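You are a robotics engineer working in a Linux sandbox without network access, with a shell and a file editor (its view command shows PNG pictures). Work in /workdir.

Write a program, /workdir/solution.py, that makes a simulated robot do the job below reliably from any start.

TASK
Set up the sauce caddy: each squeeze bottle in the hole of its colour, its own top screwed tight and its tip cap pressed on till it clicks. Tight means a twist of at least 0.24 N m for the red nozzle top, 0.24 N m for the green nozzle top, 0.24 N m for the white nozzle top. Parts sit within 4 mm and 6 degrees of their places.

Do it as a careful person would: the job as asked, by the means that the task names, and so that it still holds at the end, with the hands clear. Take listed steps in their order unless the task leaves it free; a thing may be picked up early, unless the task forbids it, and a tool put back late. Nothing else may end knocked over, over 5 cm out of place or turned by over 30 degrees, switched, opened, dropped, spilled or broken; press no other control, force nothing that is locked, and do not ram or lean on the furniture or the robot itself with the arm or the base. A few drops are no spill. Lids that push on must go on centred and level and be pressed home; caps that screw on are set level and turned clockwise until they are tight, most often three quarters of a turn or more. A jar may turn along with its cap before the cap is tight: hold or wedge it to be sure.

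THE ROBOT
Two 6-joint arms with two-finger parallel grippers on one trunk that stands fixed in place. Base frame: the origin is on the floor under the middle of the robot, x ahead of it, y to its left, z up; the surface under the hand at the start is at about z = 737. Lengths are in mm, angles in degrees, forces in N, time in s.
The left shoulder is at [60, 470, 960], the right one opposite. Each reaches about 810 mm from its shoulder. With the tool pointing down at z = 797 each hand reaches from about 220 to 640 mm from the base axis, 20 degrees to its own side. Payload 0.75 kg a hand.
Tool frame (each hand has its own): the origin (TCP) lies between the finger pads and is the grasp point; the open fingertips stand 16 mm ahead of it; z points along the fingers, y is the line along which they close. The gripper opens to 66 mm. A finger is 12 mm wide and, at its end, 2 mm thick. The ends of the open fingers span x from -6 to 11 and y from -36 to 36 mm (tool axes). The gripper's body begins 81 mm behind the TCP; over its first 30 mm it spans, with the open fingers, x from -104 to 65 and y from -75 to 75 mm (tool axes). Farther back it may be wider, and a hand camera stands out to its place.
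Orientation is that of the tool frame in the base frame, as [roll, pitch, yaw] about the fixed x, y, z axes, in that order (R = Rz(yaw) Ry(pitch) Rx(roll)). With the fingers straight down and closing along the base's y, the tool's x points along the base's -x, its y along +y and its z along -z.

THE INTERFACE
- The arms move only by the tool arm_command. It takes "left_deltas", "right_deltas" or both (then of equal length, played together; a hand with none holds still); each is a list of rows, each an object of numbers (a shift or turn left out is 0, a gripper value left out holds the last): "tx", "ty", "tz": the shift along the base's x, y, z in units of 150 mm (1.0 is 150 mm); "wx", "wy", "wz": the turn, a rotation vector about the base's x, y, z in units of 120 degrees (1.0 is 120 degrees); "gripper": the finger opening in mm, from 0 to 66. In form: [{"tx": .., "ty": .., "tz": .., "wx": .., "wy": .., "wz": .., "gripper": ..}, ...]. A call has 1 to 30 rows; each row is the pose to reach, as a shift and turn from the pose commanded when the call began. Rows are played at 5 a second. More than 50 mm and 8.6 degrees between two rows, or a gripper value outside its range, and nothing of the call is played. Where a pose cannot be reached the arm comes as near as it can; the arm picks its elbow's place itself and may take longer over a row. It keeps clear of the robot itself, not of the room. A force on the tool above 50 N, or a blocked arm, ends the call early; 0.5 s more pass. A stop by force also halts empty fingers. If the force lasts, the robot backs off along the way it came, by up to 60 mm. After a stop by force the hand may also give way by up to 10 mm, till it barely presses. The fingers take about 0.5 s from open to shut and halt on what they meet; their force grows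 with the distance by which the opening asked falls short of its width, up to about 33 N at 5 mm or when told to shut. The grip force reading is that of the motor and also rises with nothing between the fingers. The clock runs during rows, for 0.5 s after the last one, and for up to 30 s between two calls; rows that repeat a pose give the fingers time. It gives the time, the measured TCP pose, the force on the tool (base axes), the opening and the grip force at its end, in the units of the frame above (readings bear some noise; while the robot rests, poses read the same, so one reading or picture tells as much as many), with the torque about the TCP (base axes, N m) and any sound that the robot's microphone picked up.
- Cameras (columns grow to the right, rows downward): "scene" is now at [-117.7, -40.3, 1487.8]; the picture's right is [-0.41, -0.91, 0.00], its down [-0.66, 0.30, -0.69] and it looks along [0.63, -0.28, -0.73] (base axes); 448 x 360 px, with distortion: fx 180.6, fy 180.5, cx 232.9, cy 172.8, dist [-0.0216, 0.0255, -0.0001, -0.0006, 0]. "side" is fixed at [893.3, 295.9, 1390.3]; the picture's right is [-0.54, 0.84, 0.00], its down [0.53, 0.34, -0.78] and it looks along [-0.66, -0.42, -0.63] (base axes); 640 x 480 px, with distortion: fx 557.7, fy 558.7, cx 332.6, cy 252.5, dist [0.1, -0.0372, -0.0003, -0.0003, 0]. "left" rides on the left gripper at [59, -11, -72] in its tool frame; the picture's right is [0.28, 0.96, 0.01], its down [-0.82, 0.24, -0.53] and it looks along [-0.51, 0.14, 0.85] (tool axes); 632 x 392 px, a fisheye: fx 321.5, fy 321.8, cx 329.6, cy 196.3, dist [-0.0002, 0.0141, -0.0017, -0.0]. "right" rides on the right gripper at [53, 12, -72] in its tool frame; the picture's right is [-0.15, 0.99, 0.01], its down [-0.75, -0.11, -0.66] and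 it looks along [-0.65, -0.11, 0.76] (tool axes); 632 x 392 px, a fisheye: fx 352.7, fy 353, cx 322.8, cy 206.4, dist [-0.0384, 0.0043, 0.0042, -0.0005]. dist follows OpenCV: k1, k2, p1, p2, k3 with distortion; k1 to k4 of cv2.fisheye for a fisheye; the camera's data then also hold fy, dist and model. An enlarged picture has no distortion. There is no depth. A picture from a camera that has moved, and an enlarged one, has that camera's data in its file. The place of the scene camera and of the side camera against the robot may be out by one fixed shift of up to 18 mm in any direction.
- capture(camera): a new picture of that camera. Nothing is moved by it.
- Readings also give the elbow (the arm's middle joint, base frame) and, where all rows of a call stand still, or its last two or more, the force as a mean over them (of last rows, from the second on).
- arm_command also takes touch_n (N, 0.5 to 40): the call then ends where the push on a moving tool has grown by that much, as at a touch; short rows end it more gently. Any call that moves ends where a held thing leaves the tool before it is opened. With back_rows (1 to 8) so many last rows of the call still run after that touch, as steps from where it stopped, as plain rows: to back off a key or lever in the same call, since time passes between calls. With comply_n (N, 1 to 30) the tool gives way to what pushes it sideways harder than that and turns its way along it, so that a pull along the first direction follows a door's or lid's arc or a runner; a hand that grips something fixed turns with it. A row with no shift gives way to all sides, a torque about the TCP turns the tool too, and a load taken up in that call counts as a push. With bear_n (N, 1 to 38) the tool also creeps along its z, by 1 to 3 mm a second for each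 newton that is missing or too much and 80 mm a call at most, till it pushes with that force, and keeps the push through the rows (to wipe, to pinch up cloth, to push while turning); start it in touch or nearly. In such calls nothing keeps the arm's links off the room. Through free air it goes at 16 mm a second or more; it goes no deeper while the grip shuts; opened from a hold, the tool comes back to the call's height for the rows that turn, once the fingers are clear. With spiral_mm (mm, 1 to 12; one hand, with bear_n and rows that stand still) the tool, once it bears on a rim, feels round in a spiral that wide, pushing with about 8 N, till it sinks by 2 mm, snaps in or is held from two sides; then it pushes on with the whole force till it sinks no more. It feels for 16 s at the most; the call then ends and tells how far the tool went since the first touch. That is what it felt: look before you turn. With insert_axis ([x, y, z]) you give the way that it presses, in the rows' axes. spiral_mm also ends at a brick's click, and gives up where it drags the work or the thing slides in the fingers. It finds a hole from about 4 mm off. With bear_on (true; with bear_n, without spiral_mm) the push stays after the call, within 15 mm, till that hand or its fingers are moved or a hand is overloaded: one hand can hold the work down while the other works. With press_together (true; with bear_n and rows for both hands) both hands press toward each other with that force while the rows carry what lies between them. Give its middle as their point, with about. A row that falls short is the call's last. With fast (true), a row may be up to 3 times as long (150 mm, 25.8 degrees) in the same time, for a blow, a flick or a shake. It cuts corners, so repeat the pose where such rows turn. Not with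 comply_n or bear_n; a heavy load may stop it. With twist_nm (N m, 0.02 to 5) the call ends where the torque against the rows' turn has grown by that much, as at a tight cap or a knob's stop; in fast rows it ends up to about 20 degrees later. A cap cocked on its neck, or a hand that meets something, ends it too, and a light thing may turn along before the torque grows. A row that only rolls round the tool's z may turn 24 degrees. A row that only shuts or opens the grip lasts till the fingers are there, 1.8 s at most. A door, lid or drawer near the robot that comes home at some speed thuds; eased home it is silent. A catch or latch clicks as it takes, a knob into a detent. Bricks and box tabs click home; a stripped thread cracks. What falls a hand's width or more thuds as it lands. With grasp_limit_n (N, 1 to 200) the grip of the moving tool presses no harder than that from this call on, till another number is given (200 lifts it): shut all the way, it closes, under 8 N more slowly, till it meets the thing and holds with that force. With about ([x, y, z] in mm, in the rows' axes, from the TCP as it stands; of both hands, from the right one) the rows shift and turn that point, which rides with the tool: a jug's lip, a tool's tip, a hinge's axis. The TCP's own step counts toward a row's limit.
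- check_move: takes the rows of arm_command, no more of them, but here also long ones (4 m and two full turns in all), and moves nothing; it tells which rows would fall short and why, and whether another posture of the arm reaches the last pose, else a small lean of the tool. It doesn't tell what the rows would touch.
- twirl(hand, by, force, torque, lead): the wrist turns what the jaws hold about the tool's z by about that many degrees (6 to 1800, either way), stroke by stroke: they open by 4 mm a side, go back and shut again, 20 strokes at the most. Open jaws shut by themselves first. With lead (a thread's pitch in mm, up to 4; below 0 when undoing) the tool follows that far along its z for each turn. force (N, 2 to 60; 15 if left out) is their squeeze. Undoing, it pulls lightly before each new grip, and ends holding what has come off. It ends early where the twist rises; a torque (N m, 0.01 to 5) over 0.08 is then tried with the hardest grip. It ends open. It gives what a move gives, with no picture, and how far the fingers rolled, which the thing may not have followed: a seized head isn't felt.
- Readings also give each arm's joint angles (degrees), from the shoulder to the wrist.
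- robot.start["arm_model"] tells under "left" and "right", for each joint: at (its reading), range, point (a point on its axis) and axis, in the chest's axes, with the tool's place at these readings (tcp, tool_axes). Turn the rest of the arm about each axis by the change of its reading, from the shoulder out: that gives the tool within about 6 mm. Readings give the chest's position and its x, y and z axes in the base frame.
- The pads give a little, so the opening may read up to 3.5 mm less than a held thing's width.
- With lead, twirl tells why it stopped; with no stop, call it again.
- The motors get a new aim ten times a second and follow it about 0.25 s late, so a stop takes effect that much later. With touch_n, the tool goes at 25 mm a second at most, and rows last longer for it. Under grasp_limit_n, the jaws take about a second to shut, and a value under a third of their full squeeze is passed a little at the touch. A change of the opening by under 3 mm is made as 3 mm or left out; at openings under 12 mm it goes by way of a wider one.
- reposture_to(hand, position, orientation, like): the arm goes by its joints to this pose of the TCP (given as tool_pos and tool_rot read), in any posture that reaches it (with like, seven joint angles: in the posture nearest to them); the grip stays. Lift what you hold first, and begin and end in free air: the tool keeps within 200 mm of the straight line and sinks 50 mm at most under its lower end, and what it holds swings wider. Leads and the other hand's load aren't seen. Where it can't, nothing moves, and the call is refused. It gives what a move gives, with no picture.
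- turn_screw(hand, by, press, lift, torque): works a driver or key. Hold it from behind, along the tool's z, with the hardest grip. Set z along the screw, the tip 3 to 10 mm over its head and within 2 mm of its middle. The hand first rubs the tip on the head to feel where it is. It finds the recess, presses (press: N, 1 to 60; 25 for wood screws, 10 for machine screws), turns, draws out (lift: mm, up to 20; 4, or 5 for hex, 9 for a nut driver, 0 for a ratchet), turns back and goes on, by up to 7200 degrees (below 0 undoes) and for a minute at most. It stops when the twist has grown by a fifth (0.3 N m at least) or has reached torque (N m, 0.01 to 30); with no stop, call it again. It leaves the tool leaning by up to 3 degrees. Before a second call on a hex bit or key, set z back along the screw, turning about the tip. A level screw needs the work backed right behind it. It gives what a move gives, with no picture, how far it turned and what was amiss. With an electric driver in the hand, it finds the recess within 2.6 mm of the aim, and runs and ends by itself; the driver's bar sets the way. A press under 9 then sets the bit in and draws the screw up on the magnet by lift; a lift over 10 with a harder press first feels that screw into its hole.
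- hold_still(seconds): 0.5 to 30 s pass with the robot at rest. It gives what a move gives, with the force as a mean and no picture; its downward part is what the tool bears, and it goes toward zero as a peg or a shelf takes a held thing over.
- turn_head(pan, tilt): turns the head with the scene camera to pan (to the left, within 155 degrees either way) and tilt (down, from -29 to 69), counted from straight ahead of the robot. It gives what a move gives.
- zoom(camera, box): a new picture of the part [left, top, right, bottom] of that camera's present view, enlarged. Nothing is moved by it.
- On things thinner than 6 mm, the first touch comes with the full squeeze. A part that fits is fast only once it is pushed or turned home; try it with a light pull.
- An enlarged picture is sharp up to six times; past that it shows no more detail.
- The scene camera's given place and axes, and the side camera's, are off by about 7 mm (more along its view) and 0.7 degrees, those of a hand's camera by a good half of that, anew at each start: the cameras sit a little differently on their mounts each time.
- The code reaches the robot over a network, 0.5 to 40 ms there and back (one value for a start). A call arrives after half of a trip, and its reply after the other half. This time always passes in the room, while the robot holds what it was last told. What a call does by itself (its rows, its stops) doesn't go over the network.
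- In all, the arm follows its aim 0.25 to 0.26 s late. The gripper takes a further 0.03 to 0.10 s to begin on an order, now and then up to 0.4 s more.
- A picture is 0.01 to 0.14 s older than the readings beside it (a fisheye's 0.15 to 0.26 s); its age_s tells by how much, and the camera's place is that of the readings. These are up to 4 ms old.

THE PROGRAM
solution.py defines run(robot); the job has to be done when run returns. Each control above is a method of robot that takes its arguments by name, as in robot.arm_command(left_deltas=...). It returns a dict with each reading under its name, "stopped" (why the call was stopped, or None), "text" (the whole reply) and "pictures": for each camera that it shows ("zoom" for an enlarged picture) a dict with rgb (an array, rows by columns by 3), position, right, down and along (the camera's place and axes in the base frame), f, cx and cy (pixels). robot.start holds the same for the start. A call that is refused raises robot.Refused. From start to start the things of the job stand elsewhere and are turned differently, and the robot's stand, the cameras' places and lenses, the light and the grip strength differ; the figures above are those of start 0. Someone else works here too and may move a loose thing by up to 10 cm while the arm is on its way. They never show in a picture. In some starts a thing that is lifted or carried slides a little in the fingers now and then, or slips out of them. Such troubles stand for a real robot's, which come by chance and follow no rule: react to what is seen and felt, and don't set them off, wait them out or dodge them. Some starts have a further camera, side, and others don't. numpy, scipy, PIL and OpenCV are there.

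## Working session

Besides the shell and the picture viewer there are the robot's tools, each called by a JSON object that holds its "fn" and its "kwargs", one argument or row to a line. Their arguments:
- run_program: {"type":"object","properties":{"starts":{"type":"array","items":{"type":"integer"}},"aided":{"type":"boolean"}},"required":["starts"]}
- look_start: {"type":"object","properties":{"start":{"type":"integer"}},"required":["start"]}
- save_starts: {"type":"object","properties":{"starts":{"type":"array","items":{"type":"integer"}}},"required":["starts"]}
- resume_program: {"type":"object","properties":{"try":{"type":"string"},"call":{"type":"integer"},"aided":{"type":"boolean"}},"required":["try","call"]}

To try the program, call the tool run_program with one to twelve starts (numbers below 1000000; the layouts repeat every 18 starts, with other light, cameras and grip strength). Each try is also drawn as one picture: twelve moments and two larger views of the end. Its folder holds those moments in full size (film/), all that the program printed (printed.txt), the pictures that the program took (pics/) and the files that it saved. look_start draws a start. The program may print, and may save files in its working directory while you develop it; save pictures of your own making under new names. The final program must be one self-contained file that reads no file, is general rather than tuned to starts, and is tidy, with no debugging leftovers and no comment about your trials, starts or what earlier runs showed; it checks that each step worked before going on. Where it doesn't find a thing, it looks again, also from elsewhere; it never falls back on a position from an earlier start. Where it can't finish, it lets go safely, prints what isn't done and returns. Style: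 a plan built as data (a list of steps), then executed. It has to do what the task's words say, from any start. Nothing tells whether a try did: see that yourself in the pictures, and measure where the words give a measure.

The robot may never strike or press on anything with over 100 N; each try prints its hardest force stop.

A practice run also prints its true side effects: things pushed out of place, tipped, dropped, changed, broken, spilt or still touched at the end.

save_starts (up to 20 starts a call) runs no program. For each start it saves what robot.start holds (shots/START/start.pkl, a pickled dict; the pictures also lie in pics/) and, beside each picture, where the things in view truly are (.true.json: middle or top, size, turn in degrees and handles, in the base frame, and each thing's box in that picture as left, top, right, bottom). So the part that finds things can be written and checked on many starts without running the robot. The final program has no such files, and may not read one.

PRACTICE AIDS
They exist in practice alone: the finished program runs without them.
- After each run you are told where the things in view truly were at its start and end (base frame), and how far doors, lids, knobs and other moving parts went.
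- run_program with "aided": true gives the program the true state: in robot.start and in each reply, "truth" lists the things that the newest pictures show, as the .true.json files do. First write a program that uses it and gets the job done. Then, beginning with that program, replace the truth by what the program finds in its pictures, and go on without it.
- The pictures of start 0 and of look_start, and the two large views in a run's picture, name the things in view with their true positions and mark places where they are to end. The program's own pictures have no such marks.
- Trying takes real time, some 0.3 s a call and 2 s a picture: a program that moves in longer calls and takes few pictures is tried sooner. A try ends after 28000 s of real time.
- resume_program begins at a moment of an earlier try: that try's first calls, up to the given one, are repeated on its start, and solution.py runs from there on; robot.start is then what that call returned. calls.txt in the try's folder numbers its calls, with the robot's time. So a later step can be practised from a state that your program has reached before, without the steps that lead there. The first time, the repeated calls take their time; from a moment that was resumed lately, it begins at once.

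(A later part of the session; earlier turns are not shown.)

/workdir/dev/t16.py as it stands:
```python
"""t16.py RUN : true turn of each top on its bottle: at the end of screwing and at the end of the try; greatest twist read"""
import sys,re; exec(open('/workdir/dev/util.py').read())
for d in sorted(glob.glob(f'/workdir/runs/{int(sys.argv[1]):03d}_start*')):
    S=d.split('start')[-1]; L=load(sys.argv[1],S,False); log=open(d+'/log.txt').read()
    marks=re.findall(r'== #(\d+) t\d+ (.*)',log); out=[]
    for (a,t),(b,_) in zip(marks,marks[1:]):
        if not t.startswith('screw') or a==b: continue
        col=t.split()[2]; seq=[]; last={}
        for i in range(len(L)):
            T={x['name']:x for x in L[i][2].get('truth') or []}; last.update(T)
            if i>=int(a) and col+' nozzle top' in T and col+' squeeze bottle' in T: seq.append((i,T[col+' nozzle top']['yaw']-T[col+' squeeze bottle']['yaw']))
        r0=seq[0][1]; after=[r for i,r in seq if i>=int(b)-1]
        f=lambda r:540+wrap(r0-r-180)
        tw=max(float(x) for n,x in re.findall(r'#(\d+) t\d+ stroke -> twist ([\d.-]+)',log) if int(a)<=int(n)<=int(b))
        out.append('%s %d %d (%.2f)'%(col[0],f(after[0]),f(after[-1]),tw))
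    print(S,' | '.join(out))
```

```bash
cd /workdir && cat dev/src/85_fit.py dev/src/90_job.py
```

```text
# ---------------------------------------------------------------- putting the parts together

PITCH, STROKE, OVERRUN = 4.0, 160.0, 45.0
BLUR = 3.5  # how far the height of a top on its bottle may be misjudged
UPRIGHT = 3.0  # the most that a bottle may lean while it is worked on
SNUG, TIGHT, FIRM = 0.12, 0.34, 0.57  # N m as read at the wrist: the first drag, the least that counts, the aim
# into a hole: the bottle's foot toward the robot, its height over the plate and its lean
ENTRY = [(-4, 6, 6), (-4, 2, 6), (-4, -2, 6), (-4, -3, 6), (-2, -3.5, 6), (0, -4, 6), (1.5, -5, 6), (3, -6, 5.5),
         (2.5, -8, 4), (1.5, -11, 2), (0, -14, 0), (0, -18, 0)]


class Fitter(Handler):
    """Sets, screws, presses and inserts."""

    def sits_on(self, thing, base, height):
        """Whether a part sits straight on its base, at most that high."""
        pose = self.relative(thing, base)
        return norm(pose.p[:2]) < 2.5 and angle(pose.axis, Z) < 10 and pose.p[2] < height

    def set_on(self, thing, base):
        """Lowers a held top or cap onto its base and leaves it there."""
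        arm, joint = thing.parent, JOINTS[thing.shape]

        def goal(height, offset=np.zeros(3)):
            return self.carrying(thing, self.pose(base)(height * Z) + offset, self.pose(base).axis)

        for attempt in range(7):
            self.glide(arm, goal(joint.mouth + 9))
            self.check_hold(arm, thing)
            if self.in_view(arm, base, self.posture(arm)) > 35:
                self.find_whole(arm, base, 0.5)
            self.settle(arm, goal(joint.mouth + 2.5), joint.slack, 1.5, 1.5, Z, self.belief[thing].p, tries=8)
            feel = [goal(joint.mouth - 3, (1 + attempt % 4 / 2) * rz(phi) @ X) for phi in range(0, 361, 60) if attempt]
            self.trace(arm, [goal(joint.mouth - 1), goal(joint.mouth - 3), *feel, goal(joint.rest - 1)])
            self.check_hold(arm, thing)
            if self.sits_on(thing, base, joint.mouth - 3):
                break
        else:
            raise Trouble(f"the {thing.name} doesn't go onto the {base.name}")
        if not self.sits_on(thing, base, joint.rest + 1):
            self.glide(arm, goal(joint.rest - 1), step=3)
        self.let_go(thing, base)
        self.find_whole(arm, thing, 0.5)
        self.sight(arm, base)
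        if not self.sits_on(thing, base, joint.mouth - 2):
            raise Trouble(f"the {thing.name} doesn't sit on the {base.name}")
        self.place(thing, base, Pose(joint.rest * Z), [0.4, 0.4, 1, 1, 1, 1])

    def from_above(self, arm, pose, hold, solids, opening, rolls):
        """A posture a little over a part, from which the hand can come down on it and roll; or None."""
        way = self.choose(arm, [(0, [tool + 30 * Z, tool]) for tool in spins(pose, hold)], solids, opening)
        if way and self.room(arm, [np.r_[q[:5], roll] for q in way[1] for roll in rolls], solids, opening).min() > 3:
            return np.r_[way[1][0][:5], rolls[0]]

    def screw_start(self, arm, pose, solids):
        rolls = 20 * arm.sign - 100 + np.linspace(0, STROKE + OVERRUN, 12)
        return self.from_above(arm, pose, Pose(15 * Z, pointing(0, 0)), solids, 60, rolls)

    def press_start(self, arm, pose, solids):
        return self.from_above(arm, pose, Pose((CAP.height + 16) * Z, pointing(0, 0)), solids, 30, [0])

    def screw(self, arm, top):
        """Turns a top clockwise, stroke by stroke, till it is down and tight."""
        bottle, joint = top.parent, JOINTS[TOP]
        start = self.screw_start(arm, self.pose(top), self.obstacles(arm, [top]))
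        if start is None:
            raise Trouble(f"the {top.name} can't be turned where it is")
        self.grip(arm, 60)
        self.travel(arm, start)
        twist = 0.0
        for _ in range(10):
            self.unsettle(top, [0.1, 0.1, 0.7], 0.3)
            self.find_whole(arm, top, 0.7)
            if twist > TIGHT or angle(self.pose(top).axis, Z) > 2 * UPRIGHT:
                break
            pose, tool = self.pose(top), self.pose(arm)
            goal = Pose(pose(16 * Z), swing(tool.axis, -self.pose(bottle).axis) @ tool.R)
            if norm(goal.p - tool.p) > 8:
                self.glide(arm, goal + Z)
            self.settle(arm, goal, 0.9, 2.5, 1.0, tries=5)
            twist = self.stroke(arm, top)
            self.roll(arm, start[5] - arm.q[5])
        self.glide(arm, self.pose(arm) + 45 * Z, step=12)
        if twist <= TIGHT or not self.sits_on(top, bottle, joint.home + BLUR):
            raise Trouble(f"the {top.name} doesn't get tight")
        self.place(top, bottle, Pose(joint.home * Z), [0.15, 0.15, 1, 0.2, 0.2, 1])
        top.fastened = True

    def stroke(self, arm, top):
        """Grips a top, turns it in steps that shorten as it drags, and lets go; gives the greatest twist."""
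        self.relax(arm)
        self.grip(arm, 0, grasp_limit_n=200)
        self.expect_width(arm, top)
        start, width, twists = arm.q[5], arm.opening, [self.roll(arm, 2, push=8)]
        while twists[-1] < FIRM and arm.q[5] - start < STROKE + (OVERRUN if twists[-1] > SNUG else -10):
            slipping = sum(twist > 2 * SNUG for twist in twists) > 20 or arm.opening < width - 1.5
            if slipping or len(twists) > 50:
                break
            twists.append(self.roll(arm, np.interp(twists[-1], [SNUG, 2 * SNUG, FIRM], [5, 2, 1], left=12)))
        height = self.belief[top].p[2] - JOINTS[TOP].home
        self.belief.nudge(top, np.r_[-min((arm.q[5] - start) * PITCH / 360, height) * Z, 0, 0, 0])
        self.grip(arm, 60)
        self.relax(arm)
        return max(twists)

    def press(self, arm, cap):
        """Presses a cap home with the shut fingertips."""
        top, joint = cap.parent, JOINTS[CAP]
        start = self.press_start(arm, self.pose(cap), self.obstacles(arm, [cap]))
        if start is None:
            raise Trouble(f"the {cap.name} can't be pressed where it is")

        def over(gap):
            return Pose(self.pose(cap)((CAP.height + gap) * Z), arm.tool(start).R) @ Pose([-3.6, 0, -16])

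        self.grip(arm, 30)
        self.travel(arm, start)
        self.find_whole(arm, top, 0.5)
        self.find_again(arm, cap, 0.3, 1)
        self.glide(arm, over(7))
        self.grip(arm, 2)
        self.settle(arm, over(2), 1, 1.5, 1.5)
        clicks = self.clicks
        self.glide(arm, over(-2))
        force = self.push(arm, 36, lambda: self.clicks > clicks)
        self.glide(arm, self.pose(arm) + 25 * Z)
        self.grip(arm, 40)
        self.find_whole(arm, top, 1)
        self.find_again(arm, cap, 1, 1)
        most = joint.rest + 0.5 if self.clicks > clicks else (joint.rest + joint.home) / 2 * (force > 30)
        if not self.sits_on(cap, top, most):
            raise Trouble(f"the {cap.name} doesn't click")
        self.place(cap, top, Pose(joint.home * Z), [0.15, 0.15, 0.3, 0.5, 0.5, 1])
        cap.fastened = True

    def push(self, arm, most, enough):
        """Pushes down harder and harder till it is enough, and eases off again; gives the last force."""
        q, rest, height = arm.q, arm.aim, arm.reading.p[2]
        last, felt = arm.tool(rest), [0.0]
        for force in range(6, most + 22, 3):
            aim = arm.tool(rest + arm.strain(q, -force * Z))
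            reply = self.command(arm, [last.gap(aim)] * 2)
            last, felt = aim, [felt[-1], reply[arm.side + "_force"][2]]
            if reply["stopped"] or enough() or np.mean(felt) > most or arm.reading.p[2] < height - 8:
                break
        if not reply["stopped"]:
            self.command(arm, [last.gap(arm.tool(rest)) * share for share in (0.5, 1, 1)])
        arm.lead = np.zeros(6)
        return np.mean(felt)

    def peer(self, arm, thing):
        """Moves a hand aside till its camera sees a thing past what it holds, and measures the thing."""
        paths = [self.line(arm, self.posture(arm), self.pose(arm) + rz(phi) @ [far, 0, up], 15)
                 for (far, up), phi in product(((85, 15), (50, 30), (10, 60)), range(0, 360, 30))]
        solids, load, planned = self.obstacles(arm), self.load(arm), self.pose(thing)
        paths = [path for path in paths if path and self.room(arm, path, solids, load=load).min() > 10]
        if paths:
            self.follow(arm, max(paths, key=lambda path: min(90, self.in_view(arm, thing, path[-1])) - 3 * len(path)))
        if self.in_view(arm, thing, self.posture(arm)) > 30:
            self.find_again(arm, thing, [1, 1, 0.1], 0.2)
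        if norm(self.pose(thing).p - planned.p) > 15:
            raise Trouble(f"the {thing.name} has moved")

    def insert(self, bottle):
        """Leans a held bottle's foot into its hole, rights it and lowers it to the bottom."""
        arm = bottle.parent
        toward = unit((arm.shoulder - self.pose(arm).p) * [1, 1, 0])

        def goal(shift, height, lean):
            return self.carrying(bottle, self.hole(bottle).p + shift * toward + height * Z,
                                 unit(Z + math.tan(math.radians(lean)) * toward))

        for _ in range(4):
            self.glide(arm, goal(0, LIFT, 0), step=10)
            self.peer(arm, self.caddy)
            self.check_hold(arm, bottle)
            self.glide(arm, goal(0, LIFT, 0), step=12)
            self.glide(arm, goal(-4, 9, 6), step=6)
            self.check_hold(arm, bottle)
            self.sight(arm, self.caddy)
            self.settle(arm, goal(*ENTRY[0]), 1.2, 2, 1.5, Z, self.belief[bottle].p, tries=3)
            self.trace(arm, [goal(*point) for point in ENTRY[1:]])
            self.check_hold(arm, bottle)
            if self.in_hole(bottle, -5):
                break
        else:
            raise Trouble(f"the {bottle.name} doesn't go into its hole")
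        self.glide(arm, goal(0, -HOLE_DEPTH - 1, 0), step=5)
        self.let_go(bottle, self.caddy)
        self.unsettle(self.caddy, [1.5, 1.5, 0], [0, 0, 0.5])
        self.find_again(arm, bottle, 1.5, 1)
        self.sight(arm, self.caddy)
        if not self.stowed(bottle):
            raise Trouble(f"the {bottle.name} doesn't stand in its hole")


# ---------------------------------------------------------------- the job

Step = namedtuple("Step", "title kit done act")
STEADYING = [(i + j, backed(hold_at(BOTTLE, height, pointing(0, tilt)), 5))
             for (i, height), (j, tilt) in product(enumerate((74, 70, 80)), enumerate((86, 81)))]
PATIENCE = 9  # failures that one bottle's steps may have


class Job(Fitter):
    """One hand steadies each bottle on the board while the other fits its top and cap; then it goes into the caddy."""

    def __init__(self, robot):
        super().__init__(robot)
        self.holder, self.worker = self.arms
        self.calibrated, self.staged, self.checked = set(), None, False

    # the first look

    def look_round(self):
        for arm in self.arms:
            self.park(arm)
        self.survey()
        for pan in -25, 25:
            if not self.caddy.known:
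                self.survey(pan)
        if not self.caddy.known:
            raise Trouble("the caddy is not in sight")

    def learn_arms(self):
        for arm in self.arms:
            if arm not in self.calibrated:
                self.calibrate(arm)
                self.calibrated.add(arm)
        self.look_round()
        tops = [self.middle(kit.top) for kit in self.kits.values() if kit.top.known]
        self.holder, self.worker = sorted(self.arms, key=lambda arm: -sum(norm(top - arm.shoulder) for top in tops))

    # the steps for one bottle

    def loose(self, kit):
        """The top and the cap as far as they are still to be fetched."""
        return [part for part, base in ((kit.top, kit.bottle), (kit.cap, kit.top)) if part.parent is not base]

    def found(self, kit):
        return all(part.known and not part.doubtful for part in kit)

    def find_parts(self, kit):
        for part in kit:
            if not part.known:
                self.search(part)
            if part.doubtful:
                self.inspect(part)

    def prepare_parts(self, kit):
        """Looks at the loose parts from near, and moves those that the working hand can't take as they lie."""
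        for part in self.loose(kit):
            if not part.inspected:
                self.inspect(part)
                if not next(self.ways(self.worker, part, without=[kit.bottle]), None):
                    self.shift(part, self.worker)

    def steadying(self, kit, pose):
        """The way for the holding hand to a bottle at a pose, if the other hand can do all its work there."""
        solids = self.obstacles(self.holder, [kit.bottle, self.worker])
        ways = [(cost, self.reach_for(self.holder, BOTTLE, pose, hold, solids)) for cost, hold in STEADYING]
        ways = sorted((Way(cost + way[0], self.holder, way[1]) for cost, way in ways if way), key=lambda way: way.cost)
        return next((way for way in ways[:3 if self.caution else 6] if self.workable(kit, pose, way.postures[1])), None)

    def workable(self, kit, pose, holding):
        """Whether the working hand can fetch, screw and press beside the holding arm's posture."""
        arm, top = self.worker, pose @ Pose(JOINTS[TOP].home * Z)
        seats = {TOP: pose @ Pose(JOINTS[TOP].rest * Z), CAP: top @ Pose(JOINTS[CAP].rest * Z)}
        more = self.arm_solids(self.holder, holding, 52) + [Solid(pose, *solid) for solid in BOTTLE.solids]
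        solids = self.obstacles(arm, [*kit, self.holder]) + more
        if self.screw_start(arm, top, solids) is None or self.press_start(arm, seats[CAP], solids) is None:
            return False
        for part in self.loose(kit):
            more += [Solid(top, *solid) for solid in TOP.solids if part is kit.cap]
            if not next(self.ways(arm, part, seats[part.shape], 10, more=more, without=[kit.bottle]), None):
                return False
        return True

    def suits(self, kit, pose):
        with self.cautious():
            return self.steadying(kit, pose)

    def work_cost(self, point):
        near, far = (norm((point - arm.shoulder)[:2]) for arm in (self.worker, self.holder))
        return math.inf if near > 535 or far > 760 else abs(near - 440) / 12 + max(0, far - 640) / 10

    def stage(self, kit):
        """Stands a bottle where both hands can work on it, and clears the holding hand's lane for that."""
        spot = min(level_grid(self.board, BOARD[0] - 45, BOARD[1] - 45, 15).reshape(-1, 3), key=self.work_cost)
        lane = spot + np.outer(np.arange(0, 240, 15), unit((self.holder.shoulder - spot) * [1, 1, 0]))
        gap = {thing: np.linalg.norm((lane - self.middle(thing))[:, :2], axis=1).min() - thing.shape.height / 2
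               for thing in self.lying_about() if thing is not kit.bottle}
        hindering = sorted((thing for thing in gap if gap[thing] < 90 or thing in kit), key=gap.get)
        while not self.try_staging(kit):
            if not hindering:
                raise Trouble(f"there is no place to work on the {kit.bottle.name}")
            thing = hindering.pop(0)
            self.shift(thing, self.holder if thing.shape is BOTTLE else self.worker)
        self.staged = kit

    def try_staging(self, kit):
        bottle, pose = kit.bottle, self.pose(kit.bottle)
        if angle(pose.axis, Z) < 3 and self.work_cost(pose.p) < 7 and self.suits(kit, pose):
            return True
        arms = self.get_at(bottle)
        for point in self.free_places(bottle, self.work_cost)[:16]:
            seat = Pose(point, self.board.R)
            if self.suits(kit, seat) and self.fetch(bottle, arms, seat):
                self.set_down(bottle, seat)
                return True
        return False

    def steadied(self, kit):
        return kit.bottle.parent is self.holder and angle(self.pose(kit.bottle).axis, Z) < UPRIGHT

    def release(self, bottle):
        if bottle.parent is self.holder:
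            self.park(self.worker)
            self.find_again(self.leave(bottle), bottle, 0.3, 0.2)

    def steady(self, kit):
        self.release(kit.bottle)
        way = self.steadying(kit, self.pose(kit.bottle))
        if way is None:
            raise Trouble(f"the {kit.bottle.name} can't be held where it stands")
        self.take(kit.bottle, way)
        self.check_hold(self.holder, kit.bottle)

    def put_on(self, part, base):
        joint = JOINTS[part.shape]
        if not self.fetch(part, [self.worker], self.pose(base) @ Pose(joint.rest * Z), joint.mouth - joint.rest):
            raise Trouble(f"there is no way to bring the {part.name} to the {base.name}")
        self.set_on(part, base)

    def stow(self, kit):
        bottle = kit.bottle
        self.release(bottle)
        seat = self.hole(bottle) @ Pose(-HOLE_DEPTH * Z)
        if not self.fetch(bottle, self.arms, seat, HOLE_DEPTH):
            self.shift(bottle, self.nearest_arm(seat.p))
            if not self.fetch(bottle, self.arms, seat, HOLE_DEPTH):
                raise Trouble(f"there is no way to bring the {bottle.name} to its hole")
        self.insert(bottle)
        self.checked = False

    # when a step has failed, and at the end

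    def clear_hands(self):
        """Puts down what is held, draws the hands back and parks them."""
        self.staged = None
        for arm in self.worker, self.holder:
            if self.held(arm):
                self.put_away(self.held(arm))
            if not self.parked(arm):
                self.grip(arm, min(66, arm.opening + 14), grasp_limit_n=200)
                path = self.line(arm, self.posture(arm), backed(self.pose(arm), 40) + 15 * Z, 12)
                if path and self.room(arm, path[-1], self.obstacles(arm)) > 10:
                    self.follow(arm, path)
            self.park(arm)

    def start_over(self):
        for thing in self.things:
            if thing in self.missed and thing.parent is self.floor:
                self.seek(self.panorama(), thing, SURE)
        self.clear_hands()
        self.look_round()
        self.checked = True


def make_plan(job):
    """All steps in their order. Each can tell whether it is done, so the plan can be taken up again anywhere."""
    def steps_for(colour):
        kit = bottle, top, cap = job.kits[colour]
        return [
            Step(f"prepare the {colour} top and cap", kit, lambda: all(part.inspected for part in job.loose(kit)),
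                 lambda: job.prepare_parts(kit)),
            Step(f"stand the {colour} bottle at a work place", kit, lambda: cap.fastened or job.staged is kit,
                 lambda: job.stage(kit)),
            Step(f"hold the {colour} bottle", kit, lambda: cap.fastened or job.steadied(kit),
                 lambda: job.steady(kit)),
            Step(f"set the {colour} top on", kit, lambda: top.parent is bottle, lambda: job.put_on(top, bottle)),
            Step(f"screw the {colour} top tight", kit, lambda: top.fastened, lambda: job.screw(job.worker, top)),
            Step(f"set the {colour} cap on", kit, lambda: cap.parent is top, lambda: job.put_on(cap, top)),
            Step(f"press the {colour} cap home", kit, lambda: cap.fastened, lambda: job.press(job.worker, cap)),
            Step(f"put the {colour} bottle into its hole", kit, lambda: job.stowed(bottle), lambda: job.stow(kit))]

    plan = [Step("learn how the arms truly stand", None, lambda: len(job.calibrated) == 2, job.learn_arms)]
    plan += [Step(f"find the {colour} parts", kit, partial(job.found, kit), partial(job.find_parts, kit))
             for colour, kit in job.kits.items()]
    for colour in sorted(job.holes, key=lambda colour: abs(job.holes[colour][0])):
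        plan += steps_for(colour)
    return plan + [Step("clear the hands and look the work over", None, lambda: job.checked, job.start_over)]


def attempt(act):
    """Runs an action; gives whether it worked. No error may end the job with something still in the hands."""
    try:
        act()
        return True
    except Exception as trouble:
        print("trouble:", trouble)
        return False


def execute(job, plan):
    """Does the first open step again and again. A bottle that keeps failing waits for the others."""
    failures = Counter()
    while True:
        steps = [step for step in plan if failures[step.kit] < PATIENCE and not step.done()]
        if not steps or failures[None] >= PATIENCE:
            return
        step = min(steps, key=lambda step: failures[step.kit] // 3 if step.kit else 0)
        job.whim = 3.0 * failures[step.kit]
        print(step.title)
        if not attempt(step.act):
            failures[step.kit] += 1
            while failures[None] < PATIENCE and not attempt(job.start_over):
                failures[None] += 1
                job.whim += 3.0


def run(robot):
    job = Job(robot)
    if not any(attempt(job.look_round) for _ in range(3)):
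        print("not done: nothing was moved, since the work was not found")
        return
    plan = make_plan(job)
    execute(job, plan)
    attempt(job.clear_hands)
    undone = [step.title for step in plan if not step.done()]
    print("not done: " + "; ".join(undone) if undone else "all three bottles stand in the caddy, closed and capped")
```

```bash
cd /workdir && cat dev/src/10_geom.py dev/src/20_shapes.py
```

```text
import math
from collections import Counter, namedtuple
from contextlib import contextmanager, suppress
from functools import partial
from itertools import groupby, permutations, product

import cv2
import numpy as np


# ---------------------------------------------------------------- geometry (mm, degrees)

X, Y, Z = np.eye(3)


def norm(v):
    return float(np.linalg.norm(v))


def unit(v):
    v = np.asarray(v, float)
    return v / (np.linalg.norm(v, axis=-1, keepdims=True) + 1e-12)


def wrap(angle):
    return (angle + 180.0) % 360.0 - 180.0


def heading(v):
    return math.degrees(math.atan2(v[1], v[0]))


def angle(a, b):
    return math.degrees(math.acos(np.clip(unit(a) @ unit(b), -1, 1)))


def turn(vector):
    """Rotation matrix of a rotation vector."""
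    return cv2.Rodrigues(np.radians(np.asarray(vector, float)))[0]


def turn_vector(R):
    skew = np.array([R[2, 1] - R[1, 2], R[0, 2] - R[2, 0], R[1, 0] - R[0, 1]]) / 2
    return unit(skew) * math.degrees(math.atan2(norm(skew), (np.trace(R) - 1) / 2))


def swing(a, b):
    """The least rotation that takes direction a to direction b."""
    return turn(unit(np.cross(a, b) + 1e-9 * np.cross(a, [1, 2, 3])) * angle(a, b))


def axis_turn(first, second, deg):
    """Rotation matrices, one or many, that turn one axis toward another."""
    c, s = np.cos(np.radians(deg)), np.sin(np.radians(deg))
    R = np.zeros(np.shape(deg) + (3, 3)) + np.eye(3)
    R[..., first, first], R[..., first, second], R[..., second, first], R[..., second, second] = c, -s, s, c
    return R


def ry(deg):
    return axis_turn(2, 0, deg)


def rz(deg):
    return axis_turn(0, 1, deg)


class Pose:
    """A place p and axes R; `a @ b` chains poses and `a(points)` maps points."""

    def __init__(self, p=(0, 0, 0), R=np.eye(3)):
        self.p, self.R = np.array(p, float), np.array(R, float)

    def __matmul__(self, other):
        return Pose(self(other.p), self.R @ other.R)

    def __call__(self, points):
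        return np.asarray(points, float) @ self.R.T + self.p

    def __add__(self, shift):
        return Pose(self.p + shift, self.R)

    @property
    def inv(self):
        return Pose(-self.p @ self.R, self.R.T)

    @property
    def axis(self):
        return self.R[:, 2]

    def turned(self, R, about):
        return Pose(about + R @ (self.p - about), R @ self.R)

    def nudged(self, step):
        return Pose(self.p + step[:3], turn(step[3:]) @ self.R)

    def gap(self, other):
        """Shift and rotation vector that lead to the other pose."""
        return np.r_[other.p - self.p, turn_vector(other.R @ self.R.T)]


def from_angles(roll, pitch, yaw):
    return rz(yaw) @ ry(pitch) @ axis_turn(1, 2, roll)


def to_angles(R):
    return [heading([R[2, 2], R[2, 1]]), math.degrees(math.asin(np.clip(-R[2, 0], -1, 1))), heading(R[:, 0])]


def pointing(azimuth, tilt, roll=0.0):
    """Tool axes with the fingers `tilt` off straight down toward `azimuth`, rolled about themselves."""
    return rz(azimuth) @ ry(180 - tilt) @ rz(roll)


# ---------------------------------------------------------------- shapes of the parts

Contour = namedtuple("Contour", "points tangents inward")


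class Solid:
    """A box, or a cylinder about z, between two corners in some frame."""
    middle = np.zeros(3)

    def __init__(self, frame, low, high, round_=False, pad=0.0):
        self.pose = frame @ Pose(np.add(low, high) / 2)
        self.half, self.round = np.abs(np.subtract(high, low)) / 2 + pad, round_
        self.reach = norm(self.half)

    def distance(self, points):
        local = np.abs((points - self.pose.p) @ self.pose.R)
        over = local - self.half
        if self.round:
            over[..., 0], over[..., 1] = np.hypot(local[..., 0], local[..., 1]) - self.half[0], -1e3
        return np.linalg.norm(np.maximum(over, 0), axis=-1) + np.minimum(over.max(-1), 0)

    def hides(self, pose, eye, points, margin=0.0):
        points = pose.inv(points)
        way = unit(pose.inv(eye) - points) + 1e-9
        a, b = (-self.half - margin - points) / way, (self.half + margin - points) / way
        return np.maximum(np.minimum(a, b).max(1), 0) < np.maximum(a, b).min(1)


class Lathe:
    """A turned part: its profile as (radius, height, samples on the side above), its sharp and its rounded rings."""

    def __init__(self, profile, sharp, rounded, cylinders):
        self.solids = [((-r, -r, low), (r, r, high), True) for r, low, high in cylinders]
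        self.r, self.h, counts = np.array(profile, float).T
        heights = [h for _, low, high in cylinders for h in np.linspace(low, high - 0.1, 2 + int((high - low) / 30))]
        self.hull = np.vstack([rz(np.arange(0, 360, 36)) @ [np.interp(h, self.h, self.r), 0, h] for h in heights])
        self.radius, self.height = self.r.max(), self.h.max()
        self.middle = np.array([0, 0, self.height / 2])
        self.size = math.hypot(2 * self.radius, self.height)
        self.reach = self.size / 2 + 1
        self.rings = np.vstack([np.c_[np.full((n, 2), (r, h)), (np.arange(n) + 0.5) * 2 * np.pi / n]
                                for r, h, n in rounded + sharp])
        self.rounded = sum(n for _, _, n in rounded)
        sides = []
        for i, n in enumerate(counts[:-1].astype(int)):
            dr, dh = self.r[i + 1] - self.r[i], self.h[i + 1] - self.h[i]
            sides += [(self.r[i] + t * dr, self.h[i] + t * dh, dr / dh, side)
                      for t in (np.arange(n) + 0.5) / max(n, 1) for side in (1, -1)]
        self.sides = np.array(sides)

    def contour(self, pose, eye):
        """The outline and the sharp rings as far as they can be seen from `eye`."""
        local = pose.inv(eye)
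        facing = Pose(pose.p, pose.R @ rz(heading(local)))
        r, h, slope, side = self.sides.T
        cosine = (r + slope * (local[2] - h)) / (math.hypot(*local[:2]) + 1e-6)
        phi = np.r_[self.rings[:, 2], side * np.arccos(np.clip(cosine, -1, 1))]
        r, h, n = np.r_[self.rings[:, 0], r], np.r_[self.rings[:, 1], h], len(self.rings)
        c, s = np.cos(phi), np.sin(phi)
        points = facing(np.c_[r * c, r * s, h])
        tangents = np.r_[np.c_[-s, c, 0 * c][:n], unit(np.c_[slope * c[n:], slope * s[n:], np.ones(len(slope))])]
        inward = np.c_[-c, -s, 0.1 * np.sign(self.height / 2 - h)]
        seen = np.r_[np.ones(n, bool), np.abs(cosine) < 1] & ~self.hides(pose, eye, points, self.size)
        seen[:self.rounded] &= ~self.contains(pose.inv(points + unit(points - eye))[:self.rounded], -0.03)
        return Contour(points[seen], (tangents @ facing.R.T)[seen], (inward @ facing.R.T)[seen])

    def hides(self, pose, eye, points, within=None, margin=-0.12):
        """Which points lie behind this part."""
        points, eye = pose.inv(points), pose.inv(eye)
        way = unit(eye - points)
        if within:
            steps = np.linspace(0.08, 1, 24)[None] ** 2 * within
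        else:
            steps = ((self.middle - points) * way).sum(1)[:, None] + np.linspace(-0.5, 0.5, 32) * self.size
        return (self.contains(points[:, None] + way[:, None] * steps[..., None], margin) & (steps > 0)).any(1)

    def contains(self, points, margin):
        wall = np.interp(points[..., 2], self.h, self.r + margin, left=0, right=0)
        return np.hypot(points[..., 0], points[..., 1]) < wall


class Joined:
    """A shape with parts on it, each a (shape, pose), seen as one. But for its contour it is like the bare shape."""

    def __init__(self, bare, parts):
        self.bare, self.parts = bare, [(bare, Pose())] + parts
        self.reach = max(norm(place(shape.middle) - bare.middle) + shape.reach for shape, place in self.parts)
        self.size = bare.size * self.reach / bare.reach

    def __getattr__(self, name):
        return getattr(self.bare, name)

    def contour(self, pose, eye):
        pieces = []
        for shape, place in self.parts:
            contour = shape.contour(pose @ place, eye)
            others = [(other, pose @ there) for other, there in self.parts if there is not place]
            free = uncovered(contour.points, eye, others, -0.12)
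            pieces.append([column[free] for column in contour])
        return Contour(*map(np.vstack, zip(*pieces)))


def uncovered(points, eye, covers, margin):
    """Which points are hidden by none of the covers, each a (shape, pose)."""
    free, way = np.ones(len(points), bool), unit(points - eye)
    for shape, pose in covers:
        if (np.linalg.norm(np.cross(way, pose(shape.middle) - eye), axis=1) < shape.reach).any():
            free &= ~shape.hides(pose, eye, points, margin=margin)
    return free


class Caddy:
    """The caddy: x runs along its holes, z = 0 is its underside."""
    PLATE, FLOOR, HOLE_RADIUS = 51.0, 6.0, 28.05
    HOLES = np.array([[x, 10.0, 0] for x in (-82, 0, 82)]) + [0, 0, PLATE]
    LABELS = HOLES + [0, -46.8, 0.7]
    BOARDS = [Solid(Pose(), *corners, pad=-0.7) for corners in (
        ((-140, -52, 0), (-131, 52, 66)), ((131, -52, 0), (140, 52, 66)), ((-131, -52, 44), (131, 52, PLATE)))]
    solids = [((-140, -52, 0), (140, 52, PLATE)), ((-140, -52, 0), (-129, 52, 66)), ((129, -52, 0), (140, 52, 66)),
              ((-167, -35, 46), (-140, 35, 61)), ((140, -35, 46), (167, 35, 61))]
    hull = np.array(list(product((-140, 140), (-52, 52), (PLATE,))))
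    middle, size, reach = np.array([0, 0, PLATE]), 200.0, 160.0

    def __init__(self):
        phi = np.linspace(0, 2 * np.pi, 36, endpoint=False)
        ring = np.c_[np.cos(phi), np.sin(phi), 0 * phi]
        lines = [((-125, y, self.PLATE), (125, y, self.PLATE)) for y in (-52, 52)]
        lines += [((x, -48, 65.6), (x, 48, 65.6)) for x in (-139.5, 139.5)]
        for label, side in product(self.LABELS, (1, -1)):
            lines += [(label + [-29, 11.5 * side, 0], label + [29, 11.5 * side, 0]),
                      (label + [32 * side, -8, 0], label + [32 * side, 8, 0])]
        parts = [(hole + self.HOLE_RADIUS * ring, np.cross(Z, ring)) for hole in self.HOLES]
        for a, b in lines:
            points = np.linspace(a, b, int(norm(np.subtract(b, a)) / 7) + 2)
            parts.append((points, np.tile(unit(np.subtract(b, a)), (len(points), 1))))
        self.points, self.tangents = (np.vstack(column) for column in zip(*parts))

    def contour(self, pose, eye):
        points, tangents = pose(self.points), self.tangents @ pose.R.T
        seen = ~self.hides(pose, eye, points)
        return Contour(points[seen], tangents[seen], np.cross(pose.axis, tangents[seen]))

    def hides(self, pose, eye, points, margin=0.0):
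        return np.any([board.hides(pose @ board.pose, eye, points, margin) for board in self.BOARDS], 0)


class Fingers:
    """The edges of both fingers that their own camera sees against the background."""
    EDGES = [((8.5, -0.07, 15.3), (-1.3, -0.12, 15.3), 6, (0, 1, -1)),
             ((-1.3, -0.12, 15.3), (-19.35, 4.94, -35), 20, (1, 1, 0)),
             ((8.5, 2.04, 15.3), (14.03, 14.08, -12), 16, (-1, -1, 0))]
    SECTIONS = np.array([(-62, -28, 24, 6, 32), (-35, -20, 21, 4, 26), (-12, -12, 15, 2, 15), (16, -2, 9, -0.3, 2.4)])
    CORNERS = np.array([[(x, y, z) for x in (x0, x1) for y in (y0, y1)] for z, x0, x1, y0, y1 in SECTIONS])
    middle, size, reach = np.zeros(3), 50.0, 95.0

    def __init__(self, opening):
        parts, self.opening = [], opening
        for (a, b, n, inward), side in product(self.EDGES, ([1, 1, 1], [1, -1, 1])):
            a, b = (a + Y * opening / 2) * side, (b + Y * opening / 2) * side
            parts.append((np.linspace(a, b, n + 2)[1:-1], [unit(b - a)] * n, [np.multiply(inward, side)] * n))
        self.points, self.tangents, self.inward = (np.vstack(column) for column in zip(*parts))

    def contour(self, pose, eye):
        return Contour(pose(self.points), self.tangents @ pose.R.T, self.inward @ pose.R.T)

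    def hides(self, pose, eye, points, margin=0.0):
        points = pose.inv(points)
        way = unit(pose.inv(eye) - points)
        steps = ((-20 * Z - points) * way).sum(1)[:, None] + np.linspace(-70, 70, 90)
        x, y, z = (points[:, None] + way[:, None] * steps[..., None]).T
        x0, x1, y0, y1 = (np.interp(z, self.SECTIONS[:, 0], column) for column in self.SECTIONS.T[1:])
        y = np.abs(y) - self.opening / 2
        return ((np.max([x0 - x, x - x1, y0 - y, y - y1, z - 16, -62 - z], 0) < margin) & (steps.T > 0)).any(0)


BOTTLE = Lathe([(27, 0, 28), (27, 104, 1), (26.1, 107.5, 6), (19, 116, 7), (19, 132, 0)],
               [(27, 0, 40), (19, 116, 30), (19, 132, 60), (17.7, 132.01, 30)], [(27, 104, 50), (26.1, 107.5, 50)],
               [(27, 0, 112), (19, 112, 132)])
TOP = Lathe([(22.7, 0, 0), (23, 0.6, 7), (23, 15, 0), (22.6, 15.6, 0), (10.9, 15.61, 12), (5.85, 35.6, 0),
             (3.5, 35.61, 7), (3.5, 45.8, 0), (2.6, 47, 0)],
            [(23, 0.6, 40), (22.6, 15.6, 80), (10.9, 15.61, 36), (5.85, 35.6, 20), (3.5, 45.8, 14)], [],
            [(23, 0, 15.6), (9, 15.6, 33), (4, 33, 47)])
CAP = Lathe([(7, 0, 14), (7, 12.8, 3), (6.7, 15.3, 3), (5.6, 17.3, 0), (0, 17.31, 0)],
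            [(7, 0, 40), (3.7, -0.01, 16), (7, 12.8, 10), (5.6, 17.3, 36)], [], [(7, 0, 17.3)])
CADDY = Caddy()
```

```bash
cd /workdir && python3 dev/t16.py 41 2>&1 | tail -45; cat dev/t18.py; cat dev/lg.sh
```

```text
66 g 540 540 (0.65) | r 539 539 (0.85) | w 539 540 (0.60)
67 g 539 540 (0.66) | r 540 540 (0.65) | w 540 540 (0.64)
68 g 539 540 (0.61) | r 540 539 (0.60) | w 539 539 (0.58)
69 g 539 540 (0.59) | r 556 555 (0.60) | w 539 539 (0.57)
70 g 539 540 (0.66) | r 540 541 (0.58) | w 539 539 (0.57)
71 g 541 541 (0.58) | r 539 540 (0.59) | w 540 540 (0.57)
72 g 539 539 (0.70) | r 540 540 (0.71) | w 540 541 (0.70)
73 g 556 555 (0.66) | r 540 540 (0.72)
74 g 540 540 (0.79) | r 540 540 (0.69) | w 540 539 (0.57)
75 g 540 541 (0.57) | r 540 540 (0.64) | w 540 540 (0.59)
76 g 540 540 (0.72) | r 541 541 (0.77) | w 539 540 (0.75)
77 r 540 540 (0.86) | w 540 541 (0.72)
"""t18.py RUN.. : cap grips with uneven fingers"""
import sys,re; exec(open('/workdir/dev/util.py').read())
st=pickle.load(open('/workdir/shots/0/start.pkl','rb')); A={s:Arm(s,st) for s in('left','right')}; n=0
for R in sys.argv[1:]:
  for d in sorted(glob.glob(f'/workdir/runs/{int(R):03d}_start*')):
    lines=open(d+'/log.txt').read().split('\n')
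    for i,l in enumerate(lines):
        m=re.search(r'#(\d+) t\d+ take (\w+) cap (\w+) c(\d+) q\[(.*)\]',l)
        if m:
            T=A[m[3]].tool(np.array(m[5].split(),float)); n+=1
            nxt=next(x for x in lines[i+1:] if 'check_hold' in x or 'trouble' in x)
            un=math.degrees(math.asin(abs(T.R[2,1])))
            if un>12 or 'trouble' in nxt: print(R,d.split('start')[1],m[1],m[2],'c'+m[4],'tilt %d uneven %d'%(angle(T.axis,-Z),un),re.sub(' +',' ',nxt.split('cap')[-1])[:70])
print(n)
#!/bin/bash
# lg.sh RUN START [from] [to] [a]: the log between call numbers; a = with fits
f=$(ls -d /workdir/runs/$(printf %03d $1)_start$2)/log.txt
awk -v a=${3:-0} -v b=${4:-99999} '{ if (match($0,/#[0-9]+/)) n=substr($0,RSTART+1,RLENGTH-1)+0; if (n>=a && n<=b) print }' $f | grep -v "checkpoint\|stops so far" | if [ "$5" = a ]; then cat; else grep -v "  watch \|settle\|travel\|^        err\| ok 0\.\|push F\|roll [0-9] \|roll 12 "; fi | sed 's/  */ /g; s/\[ /[/g' | cut -c1-${W:-170}
```

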